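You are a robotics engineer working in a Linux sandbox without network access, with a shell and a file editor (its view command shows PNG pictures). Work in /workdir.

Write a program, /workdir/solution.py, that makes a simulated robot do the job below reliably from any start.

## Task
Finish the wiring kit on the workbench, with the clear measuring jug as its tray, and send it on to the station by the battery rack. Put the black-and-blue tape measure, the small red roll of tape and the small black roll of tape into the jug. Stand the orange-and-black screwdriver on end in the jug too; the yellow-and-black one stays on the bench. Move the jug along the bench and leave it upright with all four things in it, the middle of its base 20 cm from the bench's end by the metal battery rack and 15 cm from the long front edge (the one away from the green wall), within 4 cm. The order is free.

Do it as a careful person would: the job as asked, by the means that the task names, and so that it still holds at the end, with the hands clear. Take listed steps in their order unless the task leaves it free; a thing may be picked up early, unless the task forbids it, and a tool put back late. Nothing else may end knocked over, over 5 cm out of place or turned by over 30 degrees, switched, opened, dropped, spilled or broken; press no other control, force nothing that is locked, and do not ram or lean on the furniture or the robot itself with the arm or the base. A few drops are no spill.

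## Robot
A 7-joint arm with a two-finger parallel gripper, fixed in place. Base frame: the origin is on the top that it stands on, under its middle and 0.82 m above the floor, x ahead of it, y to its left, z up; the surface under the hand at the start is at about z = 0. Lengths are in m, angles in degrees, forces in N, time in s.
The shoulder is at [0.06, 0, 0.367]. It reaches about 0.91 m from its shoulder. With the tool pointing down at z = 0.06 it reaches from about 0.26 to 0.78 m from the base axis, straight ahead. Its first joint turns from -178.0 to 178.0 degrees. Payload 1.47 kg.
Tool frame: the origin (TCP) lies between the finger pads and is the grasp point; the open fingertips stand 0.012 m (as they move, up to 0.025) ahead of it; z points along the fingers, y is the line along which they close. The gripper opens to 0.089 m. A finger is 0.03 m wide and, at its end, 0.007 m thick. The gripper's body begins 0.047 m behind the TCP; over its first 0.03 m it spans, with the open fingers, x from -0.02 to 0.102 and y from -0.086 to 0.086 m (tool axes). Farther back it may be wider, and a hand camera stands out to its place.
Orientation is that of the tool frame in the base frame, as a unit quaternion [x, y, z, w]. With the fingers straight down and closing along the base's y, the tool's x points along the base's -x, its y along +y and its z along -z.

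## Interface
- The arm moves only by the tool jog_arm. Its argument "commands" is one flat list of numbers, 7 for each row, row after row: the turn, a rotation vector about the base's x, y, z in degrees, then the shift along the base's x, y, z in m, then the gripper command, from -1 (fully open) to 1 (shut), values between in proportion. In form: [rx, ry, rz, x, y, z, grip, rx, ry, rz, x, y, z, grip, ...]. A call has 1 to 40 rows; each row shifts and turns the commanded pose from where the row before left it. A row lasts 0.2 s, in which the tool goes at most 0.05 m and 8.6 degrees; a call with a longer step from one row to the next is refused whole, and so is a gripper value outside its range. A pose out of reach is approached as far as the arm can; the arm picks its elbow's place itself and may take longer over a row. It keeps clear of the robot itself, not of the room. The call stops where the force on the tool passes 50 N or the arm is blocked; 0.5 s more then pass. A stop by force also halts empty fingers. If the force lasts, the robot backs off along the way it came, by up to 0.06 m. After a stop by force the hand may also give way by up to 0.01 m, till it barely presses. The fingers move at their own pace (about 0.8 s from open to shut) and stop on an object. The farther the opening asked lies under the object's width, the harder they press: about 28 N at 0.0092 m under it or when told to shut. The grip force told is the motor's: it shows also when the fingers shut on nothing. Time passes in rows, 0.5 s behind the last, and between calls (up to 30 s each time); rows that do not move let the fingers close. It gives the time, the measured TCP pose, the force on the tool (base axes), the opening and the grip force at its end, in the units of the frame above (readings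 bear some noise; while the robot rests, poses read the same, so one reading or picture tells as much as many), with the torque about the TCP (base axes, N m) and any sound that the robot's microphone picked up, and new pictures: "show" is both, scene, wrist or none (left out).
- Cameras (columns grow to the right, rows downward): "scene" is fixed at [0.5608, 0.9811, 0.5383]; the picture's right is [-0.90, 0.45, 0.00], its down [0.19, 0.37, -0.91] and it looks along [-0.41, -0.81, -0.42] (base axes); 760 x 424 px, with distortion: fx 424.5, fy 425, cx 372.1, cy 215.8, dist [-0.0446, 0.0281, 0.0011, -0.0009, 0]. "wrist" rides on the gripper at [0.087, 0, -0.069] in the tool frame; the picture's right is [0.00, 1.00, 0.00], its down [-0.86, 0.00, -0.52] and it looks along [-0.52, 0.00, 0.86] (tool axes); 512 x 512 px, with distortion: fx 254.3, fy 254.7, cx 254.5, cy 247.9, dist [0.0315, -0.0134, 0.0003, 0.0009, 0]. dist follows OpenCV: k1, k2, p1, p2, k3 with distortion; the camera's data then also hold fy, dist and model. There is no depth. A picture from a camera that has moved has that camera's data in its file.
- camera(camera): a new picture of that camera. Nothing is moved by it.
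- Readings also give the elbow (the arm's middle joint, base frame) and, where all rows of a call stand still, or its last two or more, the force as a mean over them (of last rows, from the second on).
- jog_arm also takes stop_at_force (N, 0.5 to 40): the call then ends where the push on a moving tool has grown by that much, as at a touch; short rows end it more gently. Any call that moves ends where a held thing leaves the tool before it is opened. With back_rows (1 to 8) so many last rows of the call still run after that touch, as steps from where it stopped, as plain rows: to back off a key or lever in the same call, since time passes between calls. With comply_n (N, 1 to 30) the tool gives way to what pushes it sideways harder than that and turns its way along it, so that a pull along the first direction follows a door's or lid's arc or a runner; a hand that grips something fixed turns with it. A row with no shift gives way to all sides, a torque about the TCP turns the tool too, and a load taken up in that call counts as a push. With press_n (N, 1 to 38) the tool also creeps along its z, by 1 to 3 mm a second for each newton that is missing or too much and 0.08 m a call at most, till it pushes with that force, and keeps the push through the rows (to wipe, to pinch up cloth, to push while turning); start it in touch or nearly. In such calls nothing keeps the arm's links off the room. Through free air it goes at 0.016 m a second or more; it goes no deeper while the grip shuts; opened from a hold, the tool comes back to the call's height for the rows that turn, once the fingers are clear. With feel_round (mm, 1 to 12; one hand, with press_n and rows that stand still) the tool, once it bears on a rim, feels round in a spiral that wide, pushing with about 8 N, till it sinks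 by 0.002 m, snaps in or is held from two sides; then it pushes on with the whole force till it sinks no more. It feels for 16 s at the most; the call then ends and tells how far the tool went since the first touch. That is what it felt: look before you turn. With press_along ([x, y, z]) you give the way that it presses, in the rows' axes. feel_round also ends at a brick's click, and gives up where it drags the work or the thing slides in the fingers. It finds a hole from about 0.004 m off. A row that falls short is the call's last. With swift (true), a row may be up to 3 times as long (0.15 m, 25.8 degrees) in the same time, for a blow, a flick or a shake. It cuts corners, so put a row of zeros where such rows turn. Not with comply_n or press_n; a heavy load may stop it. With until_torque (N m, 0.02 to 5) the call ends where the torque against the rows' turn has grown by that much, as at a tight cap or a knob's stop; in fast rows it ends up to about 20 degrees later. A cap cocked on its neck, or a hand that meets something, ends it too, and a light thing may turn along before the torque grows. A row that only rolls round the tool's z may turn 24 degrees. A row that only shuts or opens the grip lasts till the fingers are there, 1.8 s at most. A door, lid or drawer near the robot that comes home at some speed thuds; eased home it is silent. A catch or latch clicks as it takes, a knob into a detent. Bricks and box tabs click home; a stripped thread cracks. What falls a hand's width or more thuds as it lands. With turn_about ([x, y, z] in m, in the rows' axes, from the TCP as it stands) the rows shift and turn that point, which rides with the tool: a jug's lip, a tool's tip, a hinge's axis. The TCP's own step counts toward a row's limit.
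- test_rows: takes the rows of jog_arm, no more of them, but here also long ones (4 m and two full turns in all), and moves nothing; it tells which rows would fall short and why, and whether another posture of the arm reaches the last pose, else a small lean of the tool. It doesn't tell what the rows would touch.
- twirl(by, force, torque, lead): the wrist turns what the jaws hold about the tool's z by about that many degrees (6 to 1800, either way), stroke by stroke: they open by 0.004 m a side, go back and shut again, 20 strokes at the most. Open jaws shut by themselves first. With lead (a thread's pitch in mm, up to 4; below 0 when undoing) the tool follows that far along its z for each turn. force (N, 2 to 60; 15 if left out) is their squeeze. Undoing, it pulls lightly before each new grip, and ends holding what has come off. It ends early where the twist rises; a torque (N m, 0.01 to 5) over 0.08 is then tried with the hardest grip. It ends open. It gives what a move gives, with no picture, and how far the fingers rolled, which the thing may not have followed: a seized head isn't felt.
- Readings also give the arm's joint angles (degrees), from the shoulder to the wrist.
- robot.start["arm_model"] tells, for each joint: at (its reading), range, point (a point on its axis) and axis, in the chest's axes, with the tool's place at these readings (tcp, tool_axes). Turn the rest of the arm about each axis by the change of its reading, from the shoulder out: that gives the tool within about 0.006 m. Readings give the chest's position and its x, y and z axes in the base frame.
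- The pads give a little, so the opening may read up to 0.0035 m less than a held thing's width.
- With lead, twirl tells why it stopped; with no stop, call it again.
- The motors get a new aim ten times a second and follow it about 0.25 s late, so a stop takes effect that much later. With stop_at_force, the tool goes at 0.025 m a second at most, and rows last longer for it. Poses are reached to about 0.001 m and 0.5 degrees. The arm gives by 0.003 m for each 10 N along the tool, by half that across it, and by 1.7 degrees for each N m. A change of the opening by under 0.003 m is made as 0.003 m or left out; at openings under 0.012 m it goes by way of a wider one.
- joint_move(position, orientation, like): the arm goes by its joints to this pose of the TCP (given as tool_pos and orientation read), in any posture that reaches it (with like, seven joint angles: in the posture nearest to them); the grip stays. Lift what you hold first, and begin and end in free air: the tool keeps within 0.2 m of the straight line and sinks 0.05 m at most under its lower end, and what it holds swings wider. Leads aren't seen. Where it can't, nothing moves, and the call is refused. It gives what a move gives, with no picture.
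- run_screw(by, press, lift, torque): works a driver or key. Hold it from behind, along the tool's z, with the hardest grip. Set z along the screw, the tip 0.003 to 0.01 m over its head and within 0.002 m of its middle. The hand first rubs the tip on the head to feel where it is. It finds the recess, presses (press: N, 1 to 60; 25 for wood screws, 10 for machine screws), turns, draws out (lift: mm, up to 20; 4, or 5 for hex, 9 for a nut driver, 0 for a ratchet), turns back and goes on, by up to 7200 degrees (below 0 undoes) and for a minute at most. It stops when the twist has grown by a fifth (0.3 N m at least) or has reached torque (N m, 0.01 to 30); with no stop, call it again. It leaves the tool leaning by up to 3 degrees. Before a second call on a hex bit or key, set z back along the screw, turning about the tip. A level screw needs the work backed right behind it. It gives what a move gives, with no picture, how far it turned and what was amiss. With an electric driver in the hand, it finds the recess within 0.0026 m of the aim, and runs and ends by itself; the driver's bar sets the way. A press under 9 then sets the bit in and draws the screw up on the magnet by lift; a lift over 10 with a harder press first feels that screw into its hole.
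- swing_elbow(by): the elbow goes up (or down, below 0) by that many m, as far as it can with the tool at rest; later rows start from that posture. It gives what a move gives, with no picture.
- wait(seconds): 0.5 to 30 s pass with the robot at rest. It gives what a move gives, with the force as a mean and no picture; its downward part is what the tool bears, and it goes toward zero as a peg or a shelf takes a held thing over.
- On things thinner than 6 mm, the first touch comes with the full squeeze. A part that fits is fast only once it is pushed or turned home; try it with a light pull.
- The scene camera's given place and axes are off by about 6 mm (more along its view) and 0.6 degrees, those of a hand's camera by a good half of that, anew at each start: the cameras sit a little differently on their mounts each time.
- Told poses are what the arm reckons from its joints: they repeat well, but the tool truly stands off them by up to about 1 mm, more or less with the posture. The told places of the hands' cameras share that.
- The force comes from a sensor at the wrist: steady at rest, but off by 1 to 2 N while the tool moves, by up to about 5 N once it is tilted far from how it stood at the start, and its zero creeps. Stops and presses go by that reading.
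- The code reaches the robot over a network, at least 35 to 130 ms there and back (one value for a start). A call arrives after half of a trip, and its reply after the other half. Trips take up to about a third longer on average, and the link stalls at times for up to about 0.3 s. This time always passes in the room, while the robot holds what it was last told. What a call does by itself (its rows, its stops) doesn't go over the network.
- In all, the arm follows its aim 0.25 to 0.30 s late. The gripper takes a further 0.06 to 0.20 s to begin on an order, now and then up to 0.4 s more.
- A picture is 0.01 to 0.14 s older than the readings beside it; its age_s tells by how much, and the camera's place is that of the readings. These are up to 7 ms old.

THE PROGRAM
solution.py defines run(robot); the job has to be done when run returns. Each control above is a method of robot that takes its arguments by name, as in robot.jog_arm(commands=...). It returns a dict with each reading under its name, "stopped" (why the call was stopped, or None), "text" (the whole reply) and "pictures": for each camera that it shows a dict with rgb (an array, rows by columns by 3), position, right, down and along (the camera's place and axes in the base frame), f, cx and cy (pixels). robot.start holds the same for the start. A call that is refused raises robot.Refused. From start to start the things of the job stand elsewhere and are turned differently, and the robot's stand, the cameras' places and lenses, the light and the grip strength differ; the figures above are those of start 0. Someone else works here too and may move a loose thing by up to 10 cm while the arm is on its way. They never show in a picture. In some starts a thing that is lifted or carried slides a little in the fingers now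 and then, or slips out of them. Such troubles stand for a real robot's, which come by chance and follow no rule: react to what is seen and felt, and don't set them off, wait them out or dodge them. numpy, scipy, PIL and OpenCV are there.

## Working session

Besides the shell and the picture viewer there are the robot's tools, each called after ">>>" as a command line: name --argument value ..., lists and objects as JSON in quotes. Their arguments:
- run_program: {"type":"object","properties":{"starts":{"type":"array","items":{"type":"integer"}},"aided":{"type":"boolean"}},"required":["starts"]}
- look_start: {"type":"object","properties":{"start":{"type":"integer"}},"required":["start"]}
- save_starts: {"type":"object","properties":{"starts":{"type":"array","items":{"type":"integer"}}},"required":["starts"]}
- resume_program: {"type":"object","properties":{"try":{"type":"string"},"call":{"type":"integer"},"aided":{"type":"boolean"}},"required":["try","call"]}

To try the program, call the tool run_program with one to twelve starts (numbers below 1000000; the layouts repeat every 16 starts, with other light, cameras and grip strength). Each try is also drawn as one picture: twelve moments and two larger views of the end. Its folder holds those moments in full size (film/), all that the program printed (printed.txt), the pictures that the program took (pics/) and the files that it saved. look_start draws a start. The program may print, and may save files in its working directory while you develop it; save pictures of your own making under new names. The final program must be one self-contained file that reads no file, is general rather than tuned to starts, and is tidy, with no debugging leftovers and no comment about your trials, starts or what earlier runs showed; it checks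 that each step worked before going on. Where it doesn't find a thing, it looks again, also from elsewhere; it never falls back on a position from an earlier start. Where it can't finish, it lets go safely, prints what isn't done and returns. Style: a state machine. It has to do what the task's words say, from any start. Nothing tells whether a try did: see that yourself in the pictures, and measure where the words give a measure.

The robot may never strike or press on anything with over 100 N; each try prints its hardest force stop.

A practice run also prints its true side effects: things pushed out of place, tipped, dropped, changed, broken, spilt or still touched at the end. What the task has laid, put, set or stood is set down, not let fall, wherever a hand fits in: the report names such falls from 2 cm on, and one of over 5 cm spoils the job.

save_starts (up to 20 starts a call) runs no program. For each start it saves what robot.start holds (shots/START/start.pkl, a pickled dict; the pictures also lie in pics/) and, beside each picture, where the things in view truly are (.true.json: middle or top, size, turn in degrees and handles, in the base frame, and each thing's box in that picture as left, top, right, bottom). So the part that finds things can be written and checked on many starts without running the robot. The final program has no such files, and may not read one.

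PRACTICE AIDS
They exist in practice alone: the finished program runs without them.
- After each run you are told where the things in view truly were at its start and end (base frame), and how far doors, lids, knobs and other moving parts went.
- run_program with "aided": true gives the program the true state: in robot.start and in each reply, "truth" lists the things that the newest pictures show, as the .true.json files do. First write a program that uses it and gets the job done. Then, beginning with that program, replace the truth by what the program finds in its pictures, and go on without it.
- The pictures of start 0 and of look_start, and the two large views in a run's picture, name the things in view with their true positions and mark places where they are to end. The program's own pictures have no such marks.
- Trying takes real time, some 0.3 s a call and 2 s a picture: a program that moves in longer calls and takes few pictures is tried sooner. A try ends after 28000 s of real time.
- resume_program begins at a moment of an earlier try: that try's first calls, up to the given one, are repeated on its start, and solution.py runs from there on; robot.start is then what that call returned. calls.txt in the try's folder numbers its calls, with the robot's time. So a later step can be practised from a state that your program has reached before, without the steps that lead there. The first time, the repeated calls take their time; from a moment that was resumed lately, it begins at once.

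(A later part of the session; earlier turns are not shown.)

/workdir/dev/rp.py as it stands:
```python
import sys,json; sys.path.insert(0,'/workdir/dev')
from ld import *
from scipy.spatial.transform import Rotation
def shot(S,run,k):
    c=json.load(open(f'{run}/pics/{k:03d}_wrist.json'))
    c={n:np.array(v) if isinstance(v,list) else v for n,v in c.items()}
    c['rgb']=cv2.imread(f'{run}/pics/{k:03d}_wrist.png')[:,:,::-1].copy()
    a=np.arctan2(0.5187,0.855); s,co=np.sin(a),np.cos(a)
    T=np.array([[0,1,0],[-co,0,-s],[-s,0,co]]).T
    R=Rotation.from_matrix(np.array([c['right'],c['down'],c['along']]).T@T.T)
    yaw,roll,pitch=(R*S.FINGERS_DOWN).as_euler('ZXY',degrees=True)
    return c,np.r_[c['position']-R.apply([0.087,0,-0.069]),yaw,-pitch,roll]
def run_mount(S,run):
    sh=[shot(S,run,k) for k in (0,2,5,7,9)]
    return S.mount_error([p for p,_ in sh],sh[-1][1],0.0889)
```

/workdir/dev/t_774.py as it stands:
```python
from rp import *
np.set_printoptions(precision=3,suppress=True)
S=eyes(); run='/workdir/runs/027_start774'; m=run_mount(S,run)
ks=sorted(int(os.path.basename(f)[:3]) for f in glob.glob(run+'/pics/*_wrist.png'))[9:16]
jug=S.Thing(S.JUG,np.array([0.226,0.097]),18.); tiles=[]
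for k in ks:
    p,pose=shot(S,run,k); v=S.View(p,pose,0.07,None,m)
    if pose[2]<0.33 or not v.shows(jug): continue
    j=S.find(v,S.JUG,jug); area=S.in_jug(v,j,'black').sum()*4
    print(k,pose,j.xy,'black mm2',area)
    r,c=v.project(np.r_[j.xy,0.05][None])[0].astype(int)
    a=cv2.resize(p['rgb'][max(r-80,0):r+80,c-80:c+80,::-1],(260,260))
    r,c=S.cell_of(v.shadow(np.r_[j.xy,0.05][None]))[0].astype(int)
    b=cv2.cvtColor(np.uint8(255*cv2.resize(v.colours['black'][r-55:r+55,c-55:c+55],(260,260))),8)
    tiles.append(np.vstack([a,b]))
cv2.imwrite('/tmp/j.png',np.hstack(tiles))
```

```bash
cd /workdir && cat dev/p4_job.py
```

```text
# ---------------------------------------------------------------- ways of taking a thing

@dataclass
class Grasp:
    """A makeshift grasp serves only to lay the thing where a better one is possible."""
    pose: np.ndarray
    opening: float
    width: float
    makeshift: bool = False


@dataclass
class Load:
    """What the hand holds: the thing as it rested, and its outline in the tool frame."""
    thing: Thing
    pose: np.ndarray
    width: float
    points: np.ndarray


def grasp_round(point, angles, opening, width, lowest):
    """A grasp centred on a point, as deep as lets the fingertips stay above the height lowest."""
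    pose = np.r_[point, angles]
    tips = to_base(pose, np.vstack([hand_points(opening), hand_points(width)]))
    slope = -rotation(pose).as_matrix()[2, 2]
    return Grasp(unwound(backed_off(pose, (lowest - tips[:, 2].min()) / slope)), opening, width)


def jug_grasps(jug):
    """Pinches of the wall under the rim, between the handle and the spout."""
    for angle, half, side, pitch in product((35, 50, 75, 100, 125), (1, -1), (1, -1),
                                            (0, -15, 15, -28, 28)):
        outward = jug.yaw + half * angle
        pad = jug.xy + (jug_radius(0.128) - 0.001) * heading(outward)
        pose = pose_at(pad, 0.128, outward + 90 * side, pitch, 3.5 * side)
        yield abs(pitch) / 8 + (angle < 50), Grasp(unwound(backed_off(pose, 0.008)), 0.028, 0.005)


def driver_grasps(driver):
    """Only a grasp near the butt lets the screwdriver be stood in the jug."""
    for_standing = product((0.170, 0.163, 0.178), (180,), (-10, -3), (0,))
    for_moving = product((0.115, 0.14, 0.165), (0, 180), (0, -15, 15, -30, 30), (0, -15, 15))
    for stands, choices in ((True, for_standing), (False, for_moving)):
        for (from_tip, turn, pitch, roll), spare in product(choices, (0.026, 0.014)):
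            xy = driver.xy + (DRIVER_LENGTH / 2 - from_tip) * heading(driver.yaw)
            width = np.interp(from_tip, (0.125, 0.165), (0.025, 2 * DRIVER_RADIUS))
            grasp = grasp_round(np.r_[xy, DRIVER_RADIUS], (driver.yaw + turn, pitch, roll),
                                width + spare, width, 0.003)
            cost = abs(from_tip - 0.170) / 0.02 if stands else 4 + abs(from_tip - 0.14) / 0.04
            cost += abs(pitch + 10) / 20 + abs(roll) / 8 + (0.026 - spare) / 0.015
            yield cost, replace(grasp, makeshift=not stands)


def block_grasps(thing):
    """Grasps across a roll or the tape measure; that goes deepest into the jug by its faces."""
    length, width, height = extent(thing)
    leans = [(pitch, 0) for pitch in (0, -10, 10, -20, 20, -32, 32)]
    leans += list(product((0, -15, 15, -32, 32), (-12, 12)))
    for turn, (pitch, roll) in product(range(0, 360, 90 if thing.kind == MEASURE else 20), leans):
        by_ends = not thing.flat and turn in (90, 270)
        span, depth = (length, 0.048) if by_ends else (width, 0.027)
        lowest = max(0.003, height - depth)
        point = np.r_[thing.xy, (lowest + min(height, lowest + 0.027)) / 2]
        grasp = grasp_round(point, (thing.yaw + turn, pitch, roll), min(FULL_GAP, span + 0.034),
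                            span, lowest)
        yield abs(pitch) / 8 + abs(roll) / 4 + 5 * by_ends, replace(grasp, makeshift=by_ends)


def grasps(thing):
    return {JUG: jug_grasps, DRIVER: driver_grasps}.get(thing.kind, block_grasps)(thing)


def has_moved(old, new, tolerance):
    if old.kind == DRIVER:
        grip_shift = old.xy - new.xy - 0.07 * (heading(old.yaw) - heading(new.yaw))
        return norm(grip_shift) > tolerance or abs(wrap(old.yaw - new.yaw)) > 8
    sides = 4 if old.flat else 2
    turned = old.kind == MEASURE and abs(wrap(sides * (old.yaw - new.yaw))) > 12 * sides
    return turned or old.flat != new.flat or norm(old.xy - new.xy) > tolerance


def tight(room, wanted):
    """The cost of having less room than wanted."""
    return 3 * max(0.0, 1 - room / wanted)


# ---------------------------------------------------------------- the state machine

class Job:
    """Each state is a method that returns the next state, or None at the end.

    survey -> choose -> reach -> close_in -> grip, and from there back to choose by way of
        stow -> check_stowed                  for the rolls and the tape measure,
        move_jug -> check_jug                 for the jug,
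        bring -> aim -> stand -> check_jug    for the screwdriver,
        park                                  after a makeshift grasp.
    A Setback leads to recover, then put_back or find_lost where needed, and on to choose.
    choose -> leave -> report once nothing is left that can be done.
    """
    SURVEY = ((0.30, 0.68), (0.30, 0.36), (0.33, 0.05), (0.28, -0.32))
    SEARCH = ((0.12, 0.60), (0.42, 0.52), (0.30, 0.20), (0.30, -0.14), (0.25, -0.56))
    MOST_SETBACKS = 9

    def __init__(self, robot):
        self.arm = Arm(robot)
        self.bench = Bench()
        self.mount = np.zeros(3)
        self.world = {}
        self.inside = set()
        self.blocked = set()
        self.setbacks = Counter()
        self.bad_grasps = []
        self.target = self.grasp = self.load = self.wall_room = self.doubted_jug = None
        self.measure_yaw = 0.0

    # ---- looking

    def view(self):
        return View(self.arm.picture(), self.arm.pose, self.arm.gap, self.load, self.mount)

    def study(self, view):
        """Brings the places of the things up to date from a view from above."""
        for kind in [JUG] if self.load else [JUG, *self.loose()]:
            known, jug = self.world.get(kind), self.world.get(JUG)
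            found = find(view, kind, known)
            if found and jug and kind != JUG and norm(found.xy - jug.xy) < JUG_BASE:
                found = None
            if known and view.shows(known):
                del self.world[kind]
            if found and (kind not in self.world or found.score > known.score):
                self.world[kind] = found
        self.bench.note(view, self.world.values())
        return view

    def look_at(self, xy):
        self.arm.swing_to(viewpoint(np.asarray(xy)))
        return self.study(self.view())

    def still_there(self, kind, tolerance):
        """Looks for one thing from where the hand is; one that doesn't show is forgotten."""
        known = self.world.pop(kind)
        found = find(self.view(), kind, known)
        if found:
            self.world[kind] = found
        return found is not None and not has_moved(known, found, tolerance)

    def seek(self, kind):
        """Finds a thing, first where it was last, then all over the bench; ends above it."""
        first = self.world[kind].xy if kind in self.world else self.arm.pose[:2]
        for xy in [first] + sorted(self.SURVEY + self.SEARCH, key=lambda xy: norm(xy - first)):
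            view = self.look_at(xy)
            if kind in self.world and norm(self.world[kind].xy - xy) > 0.04:
                view = self.look_at(self.world[kind].xy)
            if kind in self.world:
                return view
        self.setbacks[self.target] += 3
        raise Setback(f"the {kind} is nowhere to be seen")

    # ---- planning

    def clearance(self, way, points, ignore=()):
        cloud = to_base(densify(way, 0.015, 6.0), points).reshape(-1, 3)
        cloud = cloud[cloud[:, 2] < max(0.3, cloud[:, 2].min() + 0.01)]
        others = [thing for kind, thing in self.world.items() if kind not in ignore]
        return min(distance_to_stand(cloud).min(), 1.0,
                   *(distance_to(thing, cloud).min() for thing in others))

    def cheapest(self, options, points, what):
        """The cheapest (cost, way, ...) that is in reach, and clear up to its last leg."""
        for _, way, *rest in sorted(options, key=lambda option: option[0])[:80]:
            if self.clearance(way[:-1], points) > 0.003 and self.arm.reaches(way):
                return way, *rest
        raise Blocked(f"there is no way to {what}")

    def hand_and_load(self):
        return np.vstack([hand_points(self.load.width), self.load.points])

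    def carrying_ways(self, goal, lifts):
        """Yields (cost, way) for the load: low, and not along the bench's edge, if possible."""
        now, rest = self.arm.pose, self.load.pose[2]
        for lift in lifts:
            yield 1 + 20 * lift, route(now, goal, rest + lift)
            inboard = pose_at(self.bench.inboard(now[:2], 0.10), rest + lift, *now[3:])
            if now[2] < rest + 0.01 and norm(inboard[:2] - now[:2]) > 0.01:
                first = at_height(now, rest + min(lift, 0.03))
                yield 20 * lift, [first] + route(inboard, goal, rest + lift)

    def plan_grasp(self, thing):
        now, options = self.arm.pose, []
        for cost, grasp in grasps(thing):
            cost += strain(grasp.pose) + abs(grasp.pose[3] - now[3]) / 300
            if cost > 17:
                continue
            hand, near = hand_points(grasp.opening), backed_off(grasp.pose, 0.08)
            room = self.clearance([near, grasp.pose], hand, ignore=[thing.kind])
            if room < 0.004:
                continue
            cost += tight(room, 0.03) + tight(self.bench.room(to_base(grasp.pose, hand)), 0.012)
            offsets = [grasp.pose - bad for bad in self.bad_grasps]
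            cost += 4 * sum(norm(offset[:2]) < 0.016 and abs(offset[3]) < 25 for offset in offsets)
            options.append((cost + 0.1, route(now, near, SAFE_HEIGHT) + [grasp.pose], grasp))
            if norm(near[:3] - now[:3]) < 0.05:
                options.append((cost, [near, grasp.pose], grasp))
        return self.cheapest(options, hand_points(FULL_GAP), f"take the {thing.kind}")

    def plan_stow(self):
        """The way to the pose at which the hand is deepest in the jug."""
        jug, load, options = self.world[JUG], self.load, []
        hand = hand_points(load.width + 0.007)
        heights = np.arange(0.2, 0.08, -0.003)
        for yaw, pitch in product(range(0, 360, 20), (0, -10, 10, -20, 20)):
            pose = pose_at((0, 0), 0, yaw, pitch)
            held = to_base(pose, load.points)
            pose = unwound(pose_at(jug.xy - held[:, :2].mean(0), 0, yaw, pitch))
            cloud = to_base(pose, hand) + heights[:, None, None] * [0, 0, 1]
            free = np.minimum(distance_to(jug, cloud), distance_to_stand(cloud)).min(1) > 0.003
            pose[2] = heights[np.argmin(np.r_[free, False]) - 1]
            if not free[0] or pose[2] + held[:, 2].min() > JUG_HEIGHT - 0.015:
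                continue
            cost = (strain(pose) + abs(pitch - load.pose[4]) / 8 + pose[2] / 0.01
                    + abs(pose[3] - self.arm.pose[3]) / 200)
            lift = JUG_HEIGHT + 0.03 - held[:, 2].min() - load.pose[2]
            options += [(cost + extra, way) for extra, way in self.carrying_ways(pose, [lift])]
        return self.cheapest(options, self.hand_and_load(), "get into the jug")[0]

    def plan_set_down(self, places):
        """The way to set the load down at one of the places (cost, xy, turn)."""
        load, points, options = self.load, self.hand_and_load(), []
        lifts = (0.025, 0.06, 0.09) if load.thing.kind == JUG else (0.05, 0.12, 0.18)
        for cost, xy, turn in places:
            spot = placed(np.r_[load.pose[:2] - load.thing.xy, 0], xy, turn)
            pose = unwound(pose_at(spot, *load.pose[2:] + [0, turn, 0, 0]))
            room = self.clearance([pose], points)
            if room < 0.01:
                continue
            cost += strain(pose) + abs(pose[3] - self.arm.pose[3]) / 150 + tight(room, 0.05)
            cost += tight(self.bench.room(to_base(pose, points)), 0.025)
            options += [(cost + extra, way, xy, turn)
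                        for extra, way in self.carrying_ways(pose, lifts)]
        return self.cheapest(options, points, f"set the {load.thing.kind} down")

    def parking_places(self):
        """Places on the open bench, off the jug's goal, from which the load is easily taken."""
        load = self.load
        for spot, turn in product(lattice((0.20, -0.40, 0), (0.36, 0.48, 0), (5, 12, 1)),
                                  range(-180, 180, 30)):
            xy = self.bench.inboard(spot[:2], 0.09)
            yaw = load.thing.yaw + turn
            again = unwound(pose_at(xy - 0.07 * heading(yaw), 0.03, yaw + 180))
            if (norm(xy - SHOULDER[:2]) > 0.29 and norm(xy - load.thing.xy) > 0.06
                    and norm(xy - self.bench.goal()) > 0.22):
                yield strain(again) + 3 * norm(xy - self.arm.pose[:2]), xy, turn

    def plan_standing(self, tried):
        """The way to put the screwdriver's tip on the jug's floor, beside what lies there."""
        jug, load, options = self.world[JUG], self.load, []
        facing, points = azimuth(jug.xy), self.hand_and_load()
        for (angle, free), lean in product(self.wall_room.items(), (0, -8, 8)):
            along, across = heading(angle - facing)
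            pose = pose_at((0, 0), 0, facing, 90 + load.pose[4] + lean + 4 * along, 4 * across)
            spot = np.r_[jug.xy + SHAFT_SPOT * heading(angle), JUG_FLOOR]
            pose[:3] = spot - to_base(pose, load.points[-1:])[0]
            room = self.clearance([pose], hand_points(0.055))
            if room < 0.002 or self.clearance([pose], points) < -0.0005:
                continue
            cost = (tight(free, 0.015) + 0.7 * abs(along) + abs(lean) / 8 + tight(room, 0.012) / 3
                    + 3 * sum(abs(wrap(angle - old)) < 40 for old in tried))
            over = pose + [0, 0, JUG_HEIGHT + 0.04, 0, 0, 0]
            options.append((cost, [at_height(self.arm.pose, over[2]), over, pose], angle))
        return self.cheapest(options, points, "stand the screwdriver in the jug")

    # ---- handling

    def holding(self):
        return self.load is not None and self.arm.gap > max(self.load.width - 0.009, 0.002)

    def check_hold(self):
        self.arm.weight()
        if not self.holding():
            raise Setback(f"the {self.target} slipped out of the fingers")

    def check_seat(self, view):
        if not (self.holding() and sits_straight(view, self.load)):
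            raise Setback("the screwdriver has shifted in the fingers")

    def let_go(self, extra):
        self.arm.set_gap(self.load.width + extra)
        self.load = None

    def set_down(self, places):
        arm, thing = self.arm, self.load.thing
        way, xy, turn = self.plan_set_down(places)
        resting = arm.pose[2] < self.load.pose[2] + 0.005
        unloaded = arm.weight()
        arm.follow(way[:1], step=0.01)
        if thing.kind == JUG and resting and arm.weight() - unloaded < 0.5:
            raise Setback("the jug didn't come up")
        arm.follow(way[1:-1], step=0.025, turn=4.0)
        self.check_hold()
        arm.feel(way[-1] - [0, 0, 0.002, 0, 0, 0], 7 if thing.kind == JUG else 4)
        self.let_go(0.016)
        self.world[thing.kind] = replace(thing, xy=xy, yaw=thing.yaw + turn)
        arm.follow([backed_off(arm.pose, 0.05)], step=0.02)

    def loose(self):
        return [kind for kind in (BLACK, RED, MEASURE, DRIVER) if kind not in self.inside]

    def left_to_do(self):
        jug, slack = self.world.get(JUG), 0.028 if DRIVER in self.inside else 0.016
        there = jug and self.bench.corner is not None and norm(jug.xy - self.bench.goal()) < slack
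        return self.loose() + [JUG] * (not there)

    def worth_trying(self):
        return [kind for kind in self.left_to_do() if self.setbacks[kind] < self.MOST_SETBACKS]

    # ---- the states

    def survey(self):
        """Looks over the bench for the things, for what else lies there, and for its corner."""
        arm, pictures, poses = self.arm, [], []
        for xy in self.SURVEY:
            arm.swing_to(viewpoint(np.array(xy)))
            pictures.append(arm.picture())
            poses.append(arm.pose)
        first = arm.robot.start["pictures"]["wrist"]
        self.mount = mount_error([first, *pictures], arm.pose, arm.gap)
        for picture, pose in zip(pictures, poses):
            self.study(View(picture, pose, arm.gap, None, self.mount))
        for xy in self.SEARCH:
            if self.bench.find_corner():
                self.seek(JUG)
                return self.choose
            self.look_at(xy)
        raise Setback("the bench's corner isn't to be seen")

    def choose(self):
        """The screwdriver comes last: standing in the jug, it is in the hand's way."""
        if self.bench.corner is None:
            return self.survey if self.setbacks[None] < 2 else self.leave
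        left = self.worth_trying()
        if not left:
            return self.leave
        self.target = min(left, key=lambda kind: (kind == DRIVER, kind in self.blocked,
                                                  self.setbacks[kind] * (kind in self.blocked)))
        if JUG not in self.world:
            self.seek(JUG)
            return self.choose
        return self.reach

    def reach(self):
        """Brings the open fingers round the target, checking on it as they come closer."""
        arm, kind = self.arm, self.target
        self.seek(kind)
        for tolerance in (0.003, 0.004, 0.005, 0.006, 0.007):
            way, self.grasp = self.plan_grasp(self.world[kind])
            arm.follow(way[:-1])
            arm.set_gap(self.grasp.opening)
            if self.still_there(kind, tolerance):
                return self.close_in
            if kind not in self.world:
                break
        self.bad_grasps.append(self.grasp.pose)
        raise Setback(f"the {kind} isn't where it was")

    def close_in(self):
        """The jug and the screwdriver don't show well between the fingers; the grip tells."""
        kind = self.target
        short = self.arm.feel(self.grasp.pose, 9 if kind == DRIVER else 5)
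        if short > (0.008 if kind == DRIVER else 0.005):
            problem = f"the fingers met something on the way to the {kind}"
        elif kind not in (JUG, DRIVER) and not self.still_there(kind, 0.012):
            problem = f"the {kind} isn't between the fingers"
        else:
            return self.grip
        self.bad_grasps.append(self.grasp.pose)
        raise Setback(problem)

    def grip(self):
        arm, kind, grasp = self.arm, self.target, self.grasp
        arm.set_gap(0.0)
        if not 0.85 * grasp.width - 0.002 < arm.gap < grasp.width + 0.012:
            self.bad_grasps.append(grasp.pose)
            arm.set_gap(grasp.opening)
            raise Setback(f"the fingers missed the {kind}")
        thing = self.world.pop(kind)
        points = to_tool(arm.pose, outline_points(thing))
        if kind != JUG:
            points[:, 1] -= points[:, 1].mean()
        self.load = Load(thing, arm.pose, arm.gap, points)
        if grasp.makeshift:
            return self.park
        return {JUG: self.move_jug, DRIVER: self.bring}.get(kind, self.stow)

    def stow(self):
        """Lowers the load into the jug as far as the hand goes, and lets go."""
        arm = self.arm
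        for tolerance in (0.003, 0.003, 0.004, 0.005, 0.005):
            if JUG not in self.world:
                self.seek(JUG)
            way = self.plan_stow()
            arm.follow(way[:-1])
            if not self.still_there(JUG, tolerance):
                continue
            jug = self.world[JUG]
            if arm.feel(way[-1], 3) > 0.002:
                arm.follow([arm.pose + [0, 0, 0.002, 0, 0, 0]])
            self.check_hold()
            sunk = to_base(arm.pose, self.load.points)[:, 2].min() < JUG_HEIGHT - 0.005
            if self.still_there(JUG, 0.015) and sunk:
                if self.target == MEASURE:
                    turn = arm.pose[3] - self.load.pose[3]
                    self.measure_yaw = self.load.thing.yaw + turn - jug.yaw
                self.let_go(0.007)
                return self.check_stowed
            arm.follow(way[-2:-1])
        raise Setback(f"the {self.target} doesn't go into the jug")

    def check_stowed(self):
        self.inside.add(self.target)
        if not shows_in_jug(self.seek(JUG), self.world[JUG], self.target):
            self.inside.remove(self.target)
            raise Setback(f"the {self.target} isn't to be seen in the jug")
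        self.blocked.clear()
        return self.choose

    def park(self):
        """Lays the load where there is room to take it again."""
        self.set_down(self.parking_places())
        self.setbacks[self.target] += 1
        return self.choose

    def move_jug(self):
        """The tape measure is turned to point at the robot: that leaves room at its sides."""
        jug, goal, places = self.load.thing, self.bench.goal(), []
        if DRIVER in self.inside:
            self.world.pop(DRIVER, None)
        for turn in range(-180, 180, 15):
            handle = jug.yaw + turn - azimuth(goal)
            cost = 3 * abs(heading(handle + self.measure_yaw)[1]) + (abs(wrap(handle)) > 140)
            places.append((cost * (DRIVER not in self.inside), goal, turn))
        try:
            self.set_down(places)
        except Blocked:
            self.set_down(self.parking_places())
        self.setbacks[JUG] += 1
        self.blocked.clear()
        return self.check_jug

    def check_jug(self):
        """Measures where the jug stands, and whether the screwdriver stands in it."""
        view = self.seek(JUG)
        if DRIVER in self.inside:
            standing = find_standing(view, self.world[JUG])
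            if standing is None:
                self.inside.remove(DRIVER)
                self.world.pop(DRIVER, None)
                self.target = DRIVER
                raise Setback("the screwdriver doesn't stand in the jug")
            self.world[DRIVER] = standing
        return self.choose

    def bring(self):
        """Carries the screwdriver low over the bench, up to the jug."""
        xy = self.world[JUG].xy if JUG in self.world else self.bench.goal()
        ready = pose_at(xy - 0.2 * heading(azimuth(xy)), 0.15, azimuth(xy), self.load.pose[4])
        way, = self.cheapest(self.carrying_ways(ready, (0.06, 0.12, 0.2)), self.hand_and_load(),
                             "carry the screwdriver")
        self.arm.follow(way)
        return self.aim

    def aim(self):
        """Looks for room in the jug, then turns the screwdriver tip down, well short of it."""
        view = self.seek(JUG)
        if JUG in self.worth_trying():
            raise Setback("the jug has to be put at its place before the screwdriver goes in")
        self.check_seat(view)
        jug, angles = self.world[JUG], np.arange(0, 360, 15)
        self.wall_room = dict(zip(angles, room_at_wall(view, jug, angles)))
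        facing = azimuth(jug.xy)
        self.arm.swing_to(pose_at(jug.xy - 0.15 * heading(facing), RAISED_HEIGHT, facing, 78))
        return self.stand

    def stand(self):
        """Feels for the jug's floor with the screwdriver's tip, and lets go there."""
        arm, jug, tried = self.arm, self.world[JUG], []
        for allowed in (0.010, 0.016, 0.022, 0.028):
            way, angle = self.plan_standing(tried)
            arm.follow(way[:-1])
            self.check_seat(self.view())
            if arm.feel(way[-1] - [0, 0, 0.01, 0, 0, 0], 3) - 0.01 < allowed:
                break
            tried.append(angle)
            arm.follow(way[-2:-1], step=0.02)
        else:
            raise Setback("the screwdriver's tip doesn't get down to the jug's floor")
        seen_twice = self.doubted_jug and not has_moved(self.doubted_jug, jug, 0.005)
        if not (seen_twice or rim_shows(self.view(), jug)):
            self.doubted_jug = jug
            self.setbacks[DRIVER] += 1
            return self.aim if self.setbacks[DRIVER] < self.MOST_SETBACKS else self.put_back
        self.let_go(0.022)
        self.inside.add(DRIVER)
        arm.follow([backed_off(arm.pose, 0.07)], step=0.02)
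        return self.check_jug

    def recover(self):
        """Frees the hand; a thing that slipped out is looked for where it fell."""
        arm = self.arm
        arm.weight()
        if self.holding():
            return self.put_back
        lost, self.load = self.load, None
        if lost:
            arm.set_gap(lost.width + 0.016)
        if arm.pose[2] < 0.12:
            arm.follow([backed_off(arm.pose, 0.06)], step=0.02)
        if not lost:
            return self.choose
        self.look_at(arm.pose[:2])
        return self.choose if self.target in self.world else self.find_lost

    def find_lost(self):
        """What isn't on the bench may have fallen into the jug."""
        view, kind = self.seek(JUG), self.target
        if kind in self.world:
            return self.choose
        jug = self.world[JUG]
        if find_standing(view, jug) if kind == DRIVER else shows_in_jug(view, jug, kind):
            self.inside.add(kind)
        return self.check_jug

    def put_back(self):
        """Sets the load down again: the jug where it hangs, other things on the open bench."""
        arm, load = self.arm, self.load
        if load.thing.kind == JUG:
            arm.feel(at_height(arm.pose, load.pose[2] - 0.002), 7)
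            self.let_go(0.016)
            return self.recover
        if arm.pose[4] > 45:
            arm.swing_to(viewpoint(arm.pose[:2]))
        self.set_down([*self.parking_places(), (3, load.thing.xy, 0)])
        return self.choose

    def leave(self):
        """Lowers whatever is still held until it touches, lets go and takes the hand clear."""
        if self.holding():
            self.arm.feel(at_height(self.arm.pose, self.load.pose[2] - 0.002), 7)
            self.let_go(0.016)
        self.arm.rise()
        return self.report

    def report(self):
        left = self.left_to_do()
        for kind in left:
            print("Not done: the jug isn't at its place." if kind == JUG
                  else f"Not done: the {kind} isn't in the jug.")
        if not left:
            print("Done: the jug stands at its place with all four things in it.")

    def after(self, state, setback):
        """The state that follows a setback in state."""
        print(f"Setback: {setback}")
        self.setbacks[self.target] += 1
        if isinstance(setback, Blocked):
            self.blocked.add(self.target)
        if state == self.leave:
            return self.report
        return self.leave if self.setbacks[self.target] > self.MOST_SETBACKS + 5 else self.recover


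def run(robot):
    job = Job(robot)
    state = job.survey
    while state:
        try:
            state = state()
        except (Setback, robot.Refused) as setback:
            state = job.after(state, setback)
```

```bash
cd /workdir && cat dev/p3_eyes.py
```

```text
# ---------------------------------------------------------------- seeing

CELL = 0.002
GOOD_MATCH = {JUG: 0.43, RED: 0.5, BLACK: 0.5, MEASURE: 0.55, DRIVER: 0.55}
WEAK_MATCH = 0.35
GRID = np.stack(np.meshgrid(np.arange(-0.12, 0.56, CELL), np.arange(-0.80, 0.96, CELL),
                            indexing="ij"), -1)


def cell_of(xy):
    return (np.asarray(xy)[..., :2] - GRID[0, 0]) / CELL


def sample(image, rows_and_columns):
    return ndimage.map_coordinates(image, np.moveaxis(rows_and_columns, -1, 0), order=1,
                                   mode="nearest")


def ramp(value, start, end):
    return np.clip((value - start) / (end - start), 0, 1)


def largest_part(mask):
    labels, _ = ndimage.label(mask)
    return mask & (labels == np.argmax(np.bincount(labels.flat, mask.flat)))


def beyond(points, corners):
    """How far 2-D points lie outside the convex outline of corners (below 0 inside)."""
    hull = cv2.convexHull(corners.astype(np.float32))[:, 0]
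    edges = np.roll(hull, -1, 0) - hull
    normals = edges[:, ::-1] * [1, -1] / np.maximum(norm(edges), 1e-9)[:, None]
    return (points @ normals.T - (hull * normals).sum(1)).max(-1)


def outline_mask(shape, corners, margin):
    """The convex outline of corners (rows and columns), grown by margin, as a picture."""
    mask = np.zeros(shape, np.uint8)
    hull = cv2.convexHull(np.clip(corners[:, ::-1], -5e3, 5e3).round().astype(np.int32))
    cv2.fillConvexPoly(mask, hull, 1)
    cv2.polylines(mask, [hull], True, 1, 2 * margin + 1)
    return mask > 0


def pixels_of(picture, rays):
    """Rows and columns at which the camera sees things that lie along rays from it."""
    depth = np.maximum(rays @ picture["along"], 1e-3)
    x, y = rays @ picture["right"] / depth, rays @ picture["down"] / depth
    k1, k2, p1, p2, k3 = picture["dist"]
    r2 = np.minimum(x * x + y * y, 2.5)
    scale = 1 + r2 * (k1 + r2 * (k2 + r2 * k3)) + 2 * np.clip(p1 * y + p2 * x, -0.01, 0.01)
    return np.stack([picture["cy"] + picture["fy"] * (y * scale + p1 * r2),
                     picture["cx"] + picture["f"] * (x * scale + p2 * r2)], -1)


def mount_error(pictures, pose, gap):
    """How far the camera sits off its told place (tool axes), from where it sees the fingertips.

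    The pictures have different backgrounds, so only the fingers are dark in all of them.
    """
    last = pictures[-1]
    bright = cv2.blur(np.max([picture["rgb"][..., 0] for picture in pictures], 0), (3, 3))
    tips = np.array([[0.0128, side * (gap / 2 + 0.0051), fingertip(gap)] for side in (-1, 1)])

    def expected(error):
        return pixels_of(last, to_base(pose, tips - error) - last["position"])

    found = []
    for row, column in expected(0).astype(int):
        top, left = row - 35, column - 45
        patch = bright[top:row + 45, left:column + 45]
        limit = (np.percentile(patch, 12) + np.percentile(patch[:25], 25)) / 2
        rows, columns = np.nonzero(largest_part(ndimage.binary_opening(patch < limit,
                                                                       np.ones((5, 5)))))
        if not len(rows):
            return np.zeros(3)
        found.append([top + rows.min(), left + columns[rows < rows.min() + 6].mean()])
    fit = optimize.least_squares(lambda error: (expected(error) - found).ravel(), np.zeros(3),
                                 x_scale=0.001)
    return fit.x if norm(fit.x) < 0.02 and np.abs(fit.fun).max() < 3 else np.zeros(3)


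class View:
    """A picture of the hand's camera, laid out on GRID as if all in it lay flat on the bench."""

    def __init__(self, picture, pose, gap, load, mount):
        self.picture, self.pose = picture, pose
        self.eye = picture["position"] + rotation(pose).apply(mount)
        rgb = picture["rgb"].astype(np.float32)
        self.logs = np.log(cv2.GaussianBlur(rgb, (0, 0), max(0.6, 0.2 / self.eye[2])) + 4)
        finger = finger_points(gap)
        parts = [finger, finger * [1, -1, 1]] + ([load.points] if load else [])
        self.clear = np.zeros(rgb.shape[:2], np.float32)
        self.clear[2:-90, 2:-2] = 1
        for part in parts:
            self.clear[outline_mask(self.clear.shape, self.project(to_base(pose, part)), 4)] = 0
        logs, self.seen = self.plane(0.0)
        self.colours = colours_of(logs, self.seen)

    def project(self, points):
        return pixels_of(self.picture, points - self.eye)

    def shadow(self, points):
        """Where points appear on the bench's plane."""
        rays = points - self.eye
        return self.eye[:2] + rays[..., :2] * self.eye[2] / np.maximum(-rays[..., 2:], 0.005)

    def covered_by(self, points, margin=0):
        return outline_mask(GRID.shape[:2], cell_of(self.shadow(points)), margin)

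    def plane(self, z):
        """The picture's colours on GRID at height z, and where they are really seen."""
        rows, columns = np.moveaxis(self.project(np.dstack([GRID, 0 * GRID[..., 0] + z])), -1, 0)
        logs, clear = (cv2.remap(image, np.float32(columns), np.float32(rows), cv2.INTER_LINEAR)
                       for image in (self.logs, self.clear))
        steep = norm(GRID - self.eye[:2]) < 0.2 + 0.87 * (self.eye[2] - z)
        return logs, (clear > 0.99) & steep

    def shows(self, thing):
        """Whether the thing would be seen well if it were there."""
        return sample(self.seen * 1.0, cell_of(self.shadow(outline_points(thing)))).mean() > 0.75


def colours_of(logs, seen):
    """Maps (0 to 1) of the things' colours, judged against the wood to be free of the light."""
    red, green, blue = np.moveaxis(logs, -1, 0)
    tones = np.stack([red - green, green - blue, logs.mean(-1)], -1)
    wood = tones[seen & (tones[..., :2].min(-1) > 0.09) & (tones[..., 0] < 0.55)]
    if len(wood) < 200:
        wood = np.array([[0.28, 0.28, 4.6]])
    warmth = wood[:, 0] + wood[:, 1]
    wood = wood[(warmth >= np.percentile(warmth, 30)) & (warmth <= np.percentile(warmth, 90))]
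    redder, yellower, lighter = np.moveaxis(tones - np.median(wood, 0), -1, 0)
    glare = np.clip(lighter, -0.1, 0.6)
    glow = redder + 0.25 * glare
    grey = ramp(glow + yellower + 0.15 * glare, -0.14, -0.26)
    maps = {
        "red": ramp(glow, 0.20, 0.42) * ramp(yellower, 0.02, -0.08),
        "orange": ramp(glow, 0.05, 0.11) * ramp(yellower + 0.15 * glare, -0.06, 0.0)
        * ramp(lighter, -1.0, -0.6),
        "blue": ramp(yellower, -0.42, -0.58) * ramp(redder, -0.24, -0.34),
        "black": np.maximum(grey * ramp(lighter, 0.1, -0.2), ramp(lighter, -1.2, -1.5))}
    belt_clip = grey * ramp(cv2.blur(maps["blue"], (25, 25)), 0.08, 0.14)
    maps["case"] = np.max([maps["black"], maps["blue"], belt_clip], 0)
    yellow = ramp(yellower - redder, 0.15, 0.3)
    maps["other"] = np.max([grey, yellow, *maps.values()], 0)
    return {name: np.float32(image * seen) for name, image in maps.items()}


# ---- rolls, tape measure and screwdriver: coloured solids are matched to the colour maps

def rod(start, end, radius):
    """A stretch of the lying screwdriver, measured from its tip."""
    ring = circle(radius, 0, 12)[:, [2, 0, 1]] + [0, 0, DRIVER_RADIUS - 0.0005]
    return np.vstack([ring + [DRIVER_LENGTH / 2 - place, 0, 0] for place in (start, end)])


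def solids(thing):
    """The thing's convex parts as (colour, points, whether it is a hole), in the base frame."""
    length, width, height = extent(thing)
    if thing.kind == DRIVER:
        parts = [("orange", np.vstack([rod(0.189, 0.199, 0.015), rod(0.199, 0.205, 0.010)])),
                 ("black", np.vstack([rod(0.128, 0.155, 0.012), rod(0.155, 0.184, 0.016)])),
                 ("orange", rod(0.104, 0.124, 0.012)), ("other", rod(0.002, 0.100, 0.003))]
        return [(colour, placed(points, thing.xy, thing.yaw), False) for colour, points in parts]
    colour = {RED: "red", BLACK: "black", MEASURE: "case"}[thing.kind]
    disc = circle(1.0, 0, 20)
    if thing.kind == MEASURE:
        disc = np.sign(disc) * np.abs(disc) ** np.where(disc[:, 1:2] > 0, 0.9, 0.2) * [0.92, 1, 0]
    if thing.flat:
        faces = [disc * [length / 2, width / 2, 0] + [0, 0, z] for z in (0, height)]
    else:
        faces = [disc[:, [0, 2, 1]] * [length / 2, 0, height / 2] + [0, y, height / 2]
                 for y in (-width / 2, width / 2)]
    parts = [(np.vstack(faces), False)]
    if thing.kind != MEASURE:
        parts.append((circle(0.0185, height), True))
    return [(colour, placed(points, thing.xy, thing.yaw), hole) for points, hole in parts]


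def regions(thing, flatten, cells):
    """Yields (colour, mask over cells, weight): a colour counts for inside, against around."""
    parts = solids(thing)
    distances = np.array([beyond(cells, flatten(points)) for _, points, _ in parts])
    masks = ramp(distances, CELL / 2, -CELL / 2)
    share = 1 / sum(not is_hole for _, _, is_hole in parts)
    for (colour, _, is_hole), mask, distance in zip(parts, masks, distances):
        if is_hole:
            yield colour, mask, -0.4
        else:
            yield colour, mask * ramp(masks.sum(0) - mask, 1, 0), share
            yield colour, (1 - masks.max(0)) * ramp(distance, 0.009, 0.005), -0.6 * share


def turns_of(thing):
    if thing.kind == DRIVER:
        return range(0, 360, 15)
    if thing.kind == MEASURE:
        return range(0, 360 if thing.flat else 180, 30)
    return (0,)


def peaks(image, count, spacing):
    """Rows and columns of the highest local maxima."""
    tops = np.argwhere(image == ndimage.maximum_filter(image, spacing))
    return tops[np.argsort(-image[tuple(tops.T)])[:count]]


def candidates(view, model):
    """Rough places at which the view looks like the model seen from above."""
    cells = lattice((-0.108, -0.108), (0.108, 0.108), (55, 55)).reshape(55, 55, 2)
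    small = {name: cv2.blur(image, (3, 3))[::2, ::2] for name, image in view.colours.items()}
    yaws, scores = turns_of(model), []
    for yaw in yaws:
        kernels = {}
        for colour, mask, weight in regions(replace(model, yaw=yaw), lambda p: p[:, :2], cells):
            kernels[colour] = kernels.get(colour, 0) + weight * mask / mask.sum()
        scores.append(sum(cv2.filter2D(small[name], -1, kernels[name]) for name in kernels))
    best = np.max(scores, 0)
    parallax = 1 - np.mean([points[:, 2].mean() for _, points, _ in solids(model)]) / view.eye[2]
    if model.kind == MEASURE:
        best *= ramp(cv2.blur(small["blue"], (19, 19)), 0.0, 0.01)
    for row, column in peaks(best, 3, 11):
        if best[row, column] > 0.3:
            xy = view.eye[:2] + (GRID[2 * row, 2 * column] - view.eye[:2]) * parallax
            yield replace(model, xy=xy, yaw=yaws[np.argmax([s[row, column] for s in scores])])


def refined(guess, score_of, turns):
    """The thing near guess that scores best."""
    def moved(step):
        return replace(guess, xy=guess.xy + 0.005 * step[:2], yaw=guess.yaw + 8 * step[2:].sum())

    steps = np.eye(4, 3, -1) if turns else np.eye(3, 2, -1)
    fit = optimize.minimize(
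        lambda step: -score_of(moved(step)), steps[0], method="Nelder-Mead",
        options={"initial_simplex": steps, "xatol": 0.05, "fatol": 0.002, "maxfev": 120})
    return replace(moved(fit.x), score=-fit.fun)


def fit_solid(view, guess):
    """The best match near guess; all but the screwdriver are tried in every turn."""
    def variants(thing):
        yaws = () if thing.kind == DRIVER else turns_of(thing)
        return [thing] + [replace(thing, yaw=yaw) for yaw in yaws]

    near = view.covered_by(np.vstack([outline_points(thing) for thing in variants(guess)]), 14)
    stride = 1 + np.count_nonzero(near) // 6000
    cells, seen = GRID[near][::stride], view.seen[near][::stride]
    colours = {name: image[near][::stride] for name, image in view.colours.items()}
    if seen.sum() < 100:
        return replace(guess, score=0.0)

    def score_of(thing):
        return sum(weight * (mask @ colours[colour]) / max(mask @ seen, 0.75 * mask.sum(), 10)
                   for colour, mask, weight in regions(thing, view.shadow, cells))

    thing = guess
    for _ in range(2 if guess.kind == MEASURE else 1):
        thing = refined(max(variants(thing), key=score_of), score_of, len(turns_of(guess)) > 1)
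    inside = beyond(cells, view.shadow(solids(thing)[0][1])) < 0.003
    blue = colours["blue"] @ inside / (inside.sum() + 1)
    thing.score *= ramp(blue, 0.0, 0.01) if thing.kind == MEASURE else ramp(blue, 0.05, 0.02)
    return thing


# ---- the jug: its rim, foot ring and handle are brighter than their sides in blue light

def rim_line(angles):
    """Points along the jug's rim with its spout, and their outward directions."""
    radius = np.interp(np.abs(angles - 180), [0, 6, 12, 18, 24, 30, 40],
                       [0.0711, 0.0696, 0.0663, 0.0633, 0.0611, 0.0597, 0.0588])
    outward = np.c_[heading(angles), 0 * angles]
    return radius[:, None] * outward + [0, 0, JUG_HEIGHT], outward


def jug_evidence(view, jug):
    """How well rim, foot ring, handle and spout show, and how much of each is in view."""
    pixel = max(0.001, norm(np.r_[jug.xy, JUG_HEIGHT] - view.eye) / view.picture["f"])
    rim, outward = rim_line(np.arange(0, 360, 6.0))
    spout, ahead = rim_line(np.arange(162, 199, 3.0))
    arch = np.array([[0.066, 0, 0.137], [0.073, 0, 0.137], [0.080, 0, 0.136],
                     [0.087, 0, 0.133], [0.093, 0, 0.127], [0.098, 0, 0.115]])
    lines = ((rim, outward, 0, 2.6 * pixel), (circle(0.047, 0.003, 40), circle(1, 0, 40), 0, 0.007),
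             (arch, np.array([0, 1, 0]), 0.006, 0.015), (spout, ahead, 0, 2.6 * pixel))
    evidence = []
    for points, across, inner, outer in lines:
        probes = np.array([[points + reach * across, points - reach * across]
                           for reach in (inner, outer)])
        pixels = view.project(placed(probes, jug.xy, jug.yaw))
        on, off = sample(view.logs[..., 2], pixels)
        clear = sample(view.clear, pixels).min(0)
        evidence.append((np.mean(np.tanh((on - off) / 0.08) * clear), clear.mean()))
    return np.array(evidence).T


def jug_score(view, jug):
    shown, in_view = jug_evidence(view, jug) @ [0.58, 0.3, 0.12, 0]
    return shown / max(in_view, 0.4)


def jug_candidates(view):
    offsets = lattice((-0.066, -0.066), (0.066, 0.066), (67, 67)).reshape(67, 67, 2)
    radius, total = norm(offsets), 0
    for z, edges in ((JUG_HEIGHT, ((0.061, -1.0), (0.056, 0.6))),
                     (0.003, ((0.051, -0.5), (0.043, 0.5)))):
        logs, seen = view.plane(z)
        slopes = np.array(np.gradient(logs[..., 2])) * cv2.erode(np.uint8(seen), np.ones((3, 3)))
        slopes /= np.hypot(*slopes) + 0.02
        rings = sum(sign * ramp(np.abs(radius - r), 0.003, 0) / r for r, sign in edges) / 4700
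        total += sum(cv2.filter2D(slopes[i], -1, rings * offsets[..., i] / (radius + 1e-9))
                     for i in (0, 1))
    total[box_distance(GRID, *PLATE[:, :2]) < 0.04] = 0
    return [Thing(JUG, GRID[row, column]) for row, column in peaks(total, 3, 9)]


def fit_jug(view, guess, known):
    """The handle keeps its known direction unless the view clearly speaks for another."""
    def centred(jug):
        return refined(jug, lambda moved: jug_score(view, moved), False)

    def merit(yaw):
        shown, in_view = jug_evidence(view, replace(jug, yaw=yaw)) @ [4, 0, 1, 0.7]
        turned = abs(wrap(yaw - known.yaw)) if known and norm(known.xy - jug.xy) < 0.015 else 180
        return shown - 0.3 * in_view - min(turned / 60, 0.4)

    jug = centred(guess)
    return centred(replace(jug, yaw=max(guess.yaw + np.arange(-180, 180, 3), key=merit)))


def lookalikes(thing):
    """The ways in which the thing may rest and yet look much the same from afar."""
    if thing.kind == MEASURE:
        return [replace(thing, flat=flat) for flat in (False, True)]
    if thing.kind == DRIVER:
        about_grip = thing.xy - 0.108 * heading(thing.yaw)
        return [thing, replace(thing, xy=about_grip, yaw=thing.yaw + 180)]
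    return [thing]


def find(view, kind, known):
    """The thing as the view shows it, or None. Where it was before, a weaker match will do."""
    rests = (False, True) if kind == MEASURE else (True,)

    def best_fit(guesses):
        fits = [fit_jug(view, guess, known) if kind == JUG else fit_solid(view, guess)
                for guess in guesses]
        return max(fits, key=lambda thing: thing.score, default=Thing(kind, np.zeros(2)))

    there = best_fit(lookalikes(known) if known else [])
    if there.score > GOOD_MATCH[kind]:
        return there
    anywhere = best_fit(jug_candidates(view) if kind == JUG else
                        [guess for flat in rests
                         for guess in candidates(view, Thing(kind, np.zeros(2), flat=flat))])
    if anywhere.score > max(GOOD_MATCH[kind], there.score + 0.08):
        return anywhere
    return there if there.score > WEAK_MATCH else None


# ---- what is in the jug and in the hand

def in_jug(view, jug, *colours):
    """Where the colours show through the jug's mouth, without thin lines."""
    at = np.r_[jug.xy, 0]
    pile = view.covered_by(at + np.vstack([circle(JUG_BASE - 0.004, z) for z in (0, 0.10)]))
    mouth = view.covered_by(at + circle(JUG_RIM, JUG_HEIGHT))
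    coloured = np.max([view.colours[name] for name in colours], 0) > 0.5
    return ndimage.binary_opening(coloured & pile & mouth, np.ones((3, 3)))


def shows_in_jug(view, jug, kind):
    colour, least = {RED: ("red", 3e-4), BLACK: ("black", 1e-3), MEASURE: ("blue", 5e-5)}[kind]
    return in_jug(view, jug, colour).sum() * CELL ** 2 > least


def room_at_wall(view, jug, angles):
    """For each direction, how far the jug's contents are from a shaft that stands by the wall."""
    distance = ndimage.distance_transform_edt(~in_jug(view, jug, "black", "blue", "red")) * CELL
    spots = np.c_[jug.xy + SHAFT_SPOT * heading(angles), 0 * angles]
    return np.min([sample(distance, cell_of(view.shadow(spots + [0, 0, z]))) * (1 - z / view.eye[2])
                   for z in (0.02, 0.04, 0.07, 0.10)], 0)


def find_standing(view, jug):
    """The screwdriver standing in the jug, or None: its butt looms large above the rim."""
    above = view.covered_by(np.r_[jug.xy, 0] + circle(0.10, 0.19))
    butt = largest_part(ndimage.binary_opening((view.colours["orange"] > 0.5) & above,
                                               np.ones((5, 5))))
    scale = 1 - 0.19 / view.eye[2]
    if butt.sum() * (CELL * scale) ** 2 < 3.5e-4:
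        return None
    return Thing(DRIVER, view.eye[:2] + (GRID[butt].mean(0) - view.eye[:2]) * scale, flat=False)


def rim_shows(view, jug):
    """Whether the stretch of the rim that is in view beside the hand lies where it should."""
    steps = lattice((-0.006, -0.006), (0.006, 0.006), (7, 7))
    evidence = [jug_evidence(view, replace(jug, xy=jug.xy + step))[:, 0] for step in steps]
    return any(shown > 0.3 * max(in_view, 0.2) for shown, in_view in evidence)


def sits_straight(view, load):
    """Whether the held screwdriver's tip is still where it was, by the ends of its black grip."""
    def pixel_at(from_tip, height, sag=0.0):
        own = np.array([DRIVER_LENGTH / 2 - from_tip, 0, height])
        held = to_tool(load.pose, placed(own, load.thing.xy, load.thing.yaw))
        return view.project(to_base(view.pose, np.array([held[0], 0, held[2] + sag])))[0]

    def sag_at(row, *place):
        sags = np.linspace(0.03, -0.03, 13)
        return np.interp(row, [pixel_at(*place, sag)[0] for sag in sags], sags)

    (first, column), (last, _) = np.int32([pixel_at(0.203, 0.02), pixel_at(0.104, 0.027)])
    strip = view.logs[max(first, 0):last + 8, column - 12:column + 13]
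    warmth = np.median(strip[..., 0] - strip[..., 2], 1)
    rows = first + np.flatnonzero(largest_part(warmth < np.percentile(warmth, 80) - 0.4))
    if len(rows) < 10:
        return False
    butt, collar = sag_at(rows[0] - 1, 0.187, 0.0328), sag_at(rows[-1], 0.135, 0.028)
    tip = collar + (collar - butt) * 0.135 / (0.187 - 0.135)
    return abs(tip) < 0.02 and abs(collar - butt) < 0.007


class Bench:
    """A map of where the bench's top is bare wood, and its corner by the battery rack."""

    def __init__(self):
        self.bare = np.zeros(GRID.shape[:2], np.float32)
        self.distance = np.ones_like(self.bare)
        self.corner = self.axes = None

    def note(self, view, things):
        """Bare wood counts toward 1 and all else toward -1, but for the things of the job."""
        seen = view.seen.copy()
        for thing in things:
            seen &= ~view.covered_by(outline_points(thing), 3)
        weight = seen * np.where(self.bare == 0, 1.0, 0.5)
        self.bare += weight * (1 - 2 * view.colours["other"] - self.bare)
        clutter = ndimage.binary_opening(self.bare < -0.2, np.ones((2, 2)))
        if self.corner is not None:
            clutter &= self.from_corner(GRID).max(-1) < -0.008
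        self.distance = CELL * (ndimage.distance_transform_edt(~clutter)
                                - ndimage.distance_transform_edt(clutter))

    def find_corner(self):
        """The front edge faces away from the robot, and the rack's end is to the robot's left."""
        offsets = lattice((-0.24, -0.24, 0), (0.24, 0.24, 0), (241, 241, 1)).reshape(241, 241, 3)
        best = 0.6
        for yaw in range(-10, 11):
            along = unplaced(offsets, (0, 0), yaw)[..., :2]
            outside = along.max(-1)
            kernel = -np.sign(outside) * (np.abs(outside) < 0.02) * (along.min(-1) > -0.2)
            scores = cv2.filter2D(self.bare, -1, kernel / np.abs(kernel).sum(),
                                  borderType=cv2.BORDER_CONSTANT)
            if scores.max() > best:
                best, self.axes = scores.max(), heading([yaw, yaw + 90])
                self.corner = GRID[np.unravel_index(scores.argmax(), scores.shape)]
        return self.corner is not None

    def from_corner(self, xy):
        return (xy - self.corner) @ self.axes.T

    def inboard(self, xy, margin):
        """The nearest place that is at least margin from the bench's front edge and its end."""
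        return self.corner + np.minimum(self.from_corner(xy), -margin) @ self.axes

    def goal(self):
        return self.inboard(self.corner, np.array([FROM_FRONT, FROM_END]))

    def room(self, points):
        """How far the low ones of the points are from whatever else lies on the bench."""
        return sample(self.distance, cell_of(points[points[:, 2] < 0.035])).min(initial=1.0)
```

```bash
cd /workdir && sed -i 's/    sh=\[shot(S,run,k) for k in (0,2,5,7,9)\]/    sh=[shot(S,run,k) for k in sorted(int(os.path.basename(f)[:3]) for f in glob.glob(run+"\/pics\/*_wrist.png"))[:5]]/' dev/rp.py && cat dev/ld.py && cd dev && python3 t_774.py; cat ../runs/027_start774/printed.txt; ls ../runs
```

```text
import sys,pickle,glob,numpy as np,cv2,types,os
def lib(parts=('p1_base','p2_arm')):
    m=types.ModuleType('sol'); sys.modules['sol']=m
    exec(compile(''.join(open(f'/workdir/dev/{p}.py').read() for p in parts),'sol','exec'),m.__dict__); return m
def looks(d):
    L=pickle.load(open(f'{d}/looks.pkl','rb'))
    for l in L: l['path']=f"{d}/{l['name']}.png"; l['run']=os.path.basename(d)
    return L
def pic(l): return dict(l['cam'],rgb=cv2.imread(l['path'])[:,:,::-1].copy())
def eyes(): return lib(('p1_base','p2_arm','p3_eyes'))
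def runs(*pats): return [r for p in pats for r in sorted(glob.glob('/workdir/runs/'+p))]
def mount(S,L): return S.mount_error([pic(l) for l in L[:4]],L[3]['pose'],L[3]['gap'])
def view(S,l,m):
    ld=load(S,l)
    return S.View(pic(l),l['pose'],l['gap'],ld,m)
def true_thing(S,kind,t):
    xy=np.array(t['centre'][:2]); flat=True
    if kind==S.JUG: xy=xy-0.0145*S.heading(t['yaw'])
    if kind==S.MEASURE: flat=t['foot_top_z'][1]-t['foot_top_z'][0]<0.045
    if kind in (S.RED,S.BLACK): flat=t['tilt']<45 or t['tilt']>135
    return S.Thing(kind,xy,t['yaw'],flat)

def load(S,l): return l['load'] and types.SimpleNamespace(**dict(l['load'],thing=S.Thing(**l['load']['thing'])))
35 [ 0.3    0.139  0.36  30.156 -9.791  0.079] [0.227 0.097] black mm2 984
39 [ 0.329  0.155  0.359 29.835 -2.231 -0.086] [0.227 0.097] black mm2 744
41 [ 0.309  0.209  0.36  39.932  1.309 -0.172] [0.227 0.098] black mm2 688
44 [ 0.363  0.056  0.36  10.421 -2.341  0.13 ] [0.227 0.098] black mm2 404
Setback: the black roll isn't to be seen in the jug
Setback: the black roll is nowhere to be seen
Setback: the black roll is nowhere to be seen
Setback: the red roll isn't between the fingers
Setback: the fingers met something on the way to the red roll
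Not done: the black roll isn't in the jug.
002_start4
003_start8
004_start8
005_start8
006_start0
006_start1
006_start14
006_start2
006_start6
006_start8
007_start1
008_start16
008_start18
008_start19
008_start20
008_start21
008_start22
008_start23
008_start24
011_start25
011_start26
011_start27
012_start28
012_start29
012_start30
012_start31
013_start32
013_start33
013_start34
013_start35
013_start36
013_start37
013_start38
013_start39
013_start40
014_start41
014_start44
015_start42
015_start43
015_start45
015_start47
015_start48
016_start49
016_start50
016_start51
016_start52
016_start53
016_start54
017_start55
017_start56
017_start57
017_start58
017_start59
017_start60
017_start61
017_start62
018_start208
018_start209
018_start210
018_start211
018_start212
018_start213
018_start214
018_start215
019_start214
020_start214
021_start216
021_start217
021_start218
021_start219
021_start220
021_start221
021_start222
021_start223
021_start230
021_start239
022_start223
023_start320
023_start337
023_start354
023_start371
023_start388
023_start405
023_start422
023_start439
023_start456
023_start473
023_start490
023_start507
024_start524
024_start541
024_start558
024_start575
024_start604
024_start621
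024_start638
024_start655
025_start541
026_start541
027_start704
027_start722
027_start739
027_start757
027_start774
027_start791
027_start809
027_start827
027_start844
027_start861
027_start878
027_start895
```

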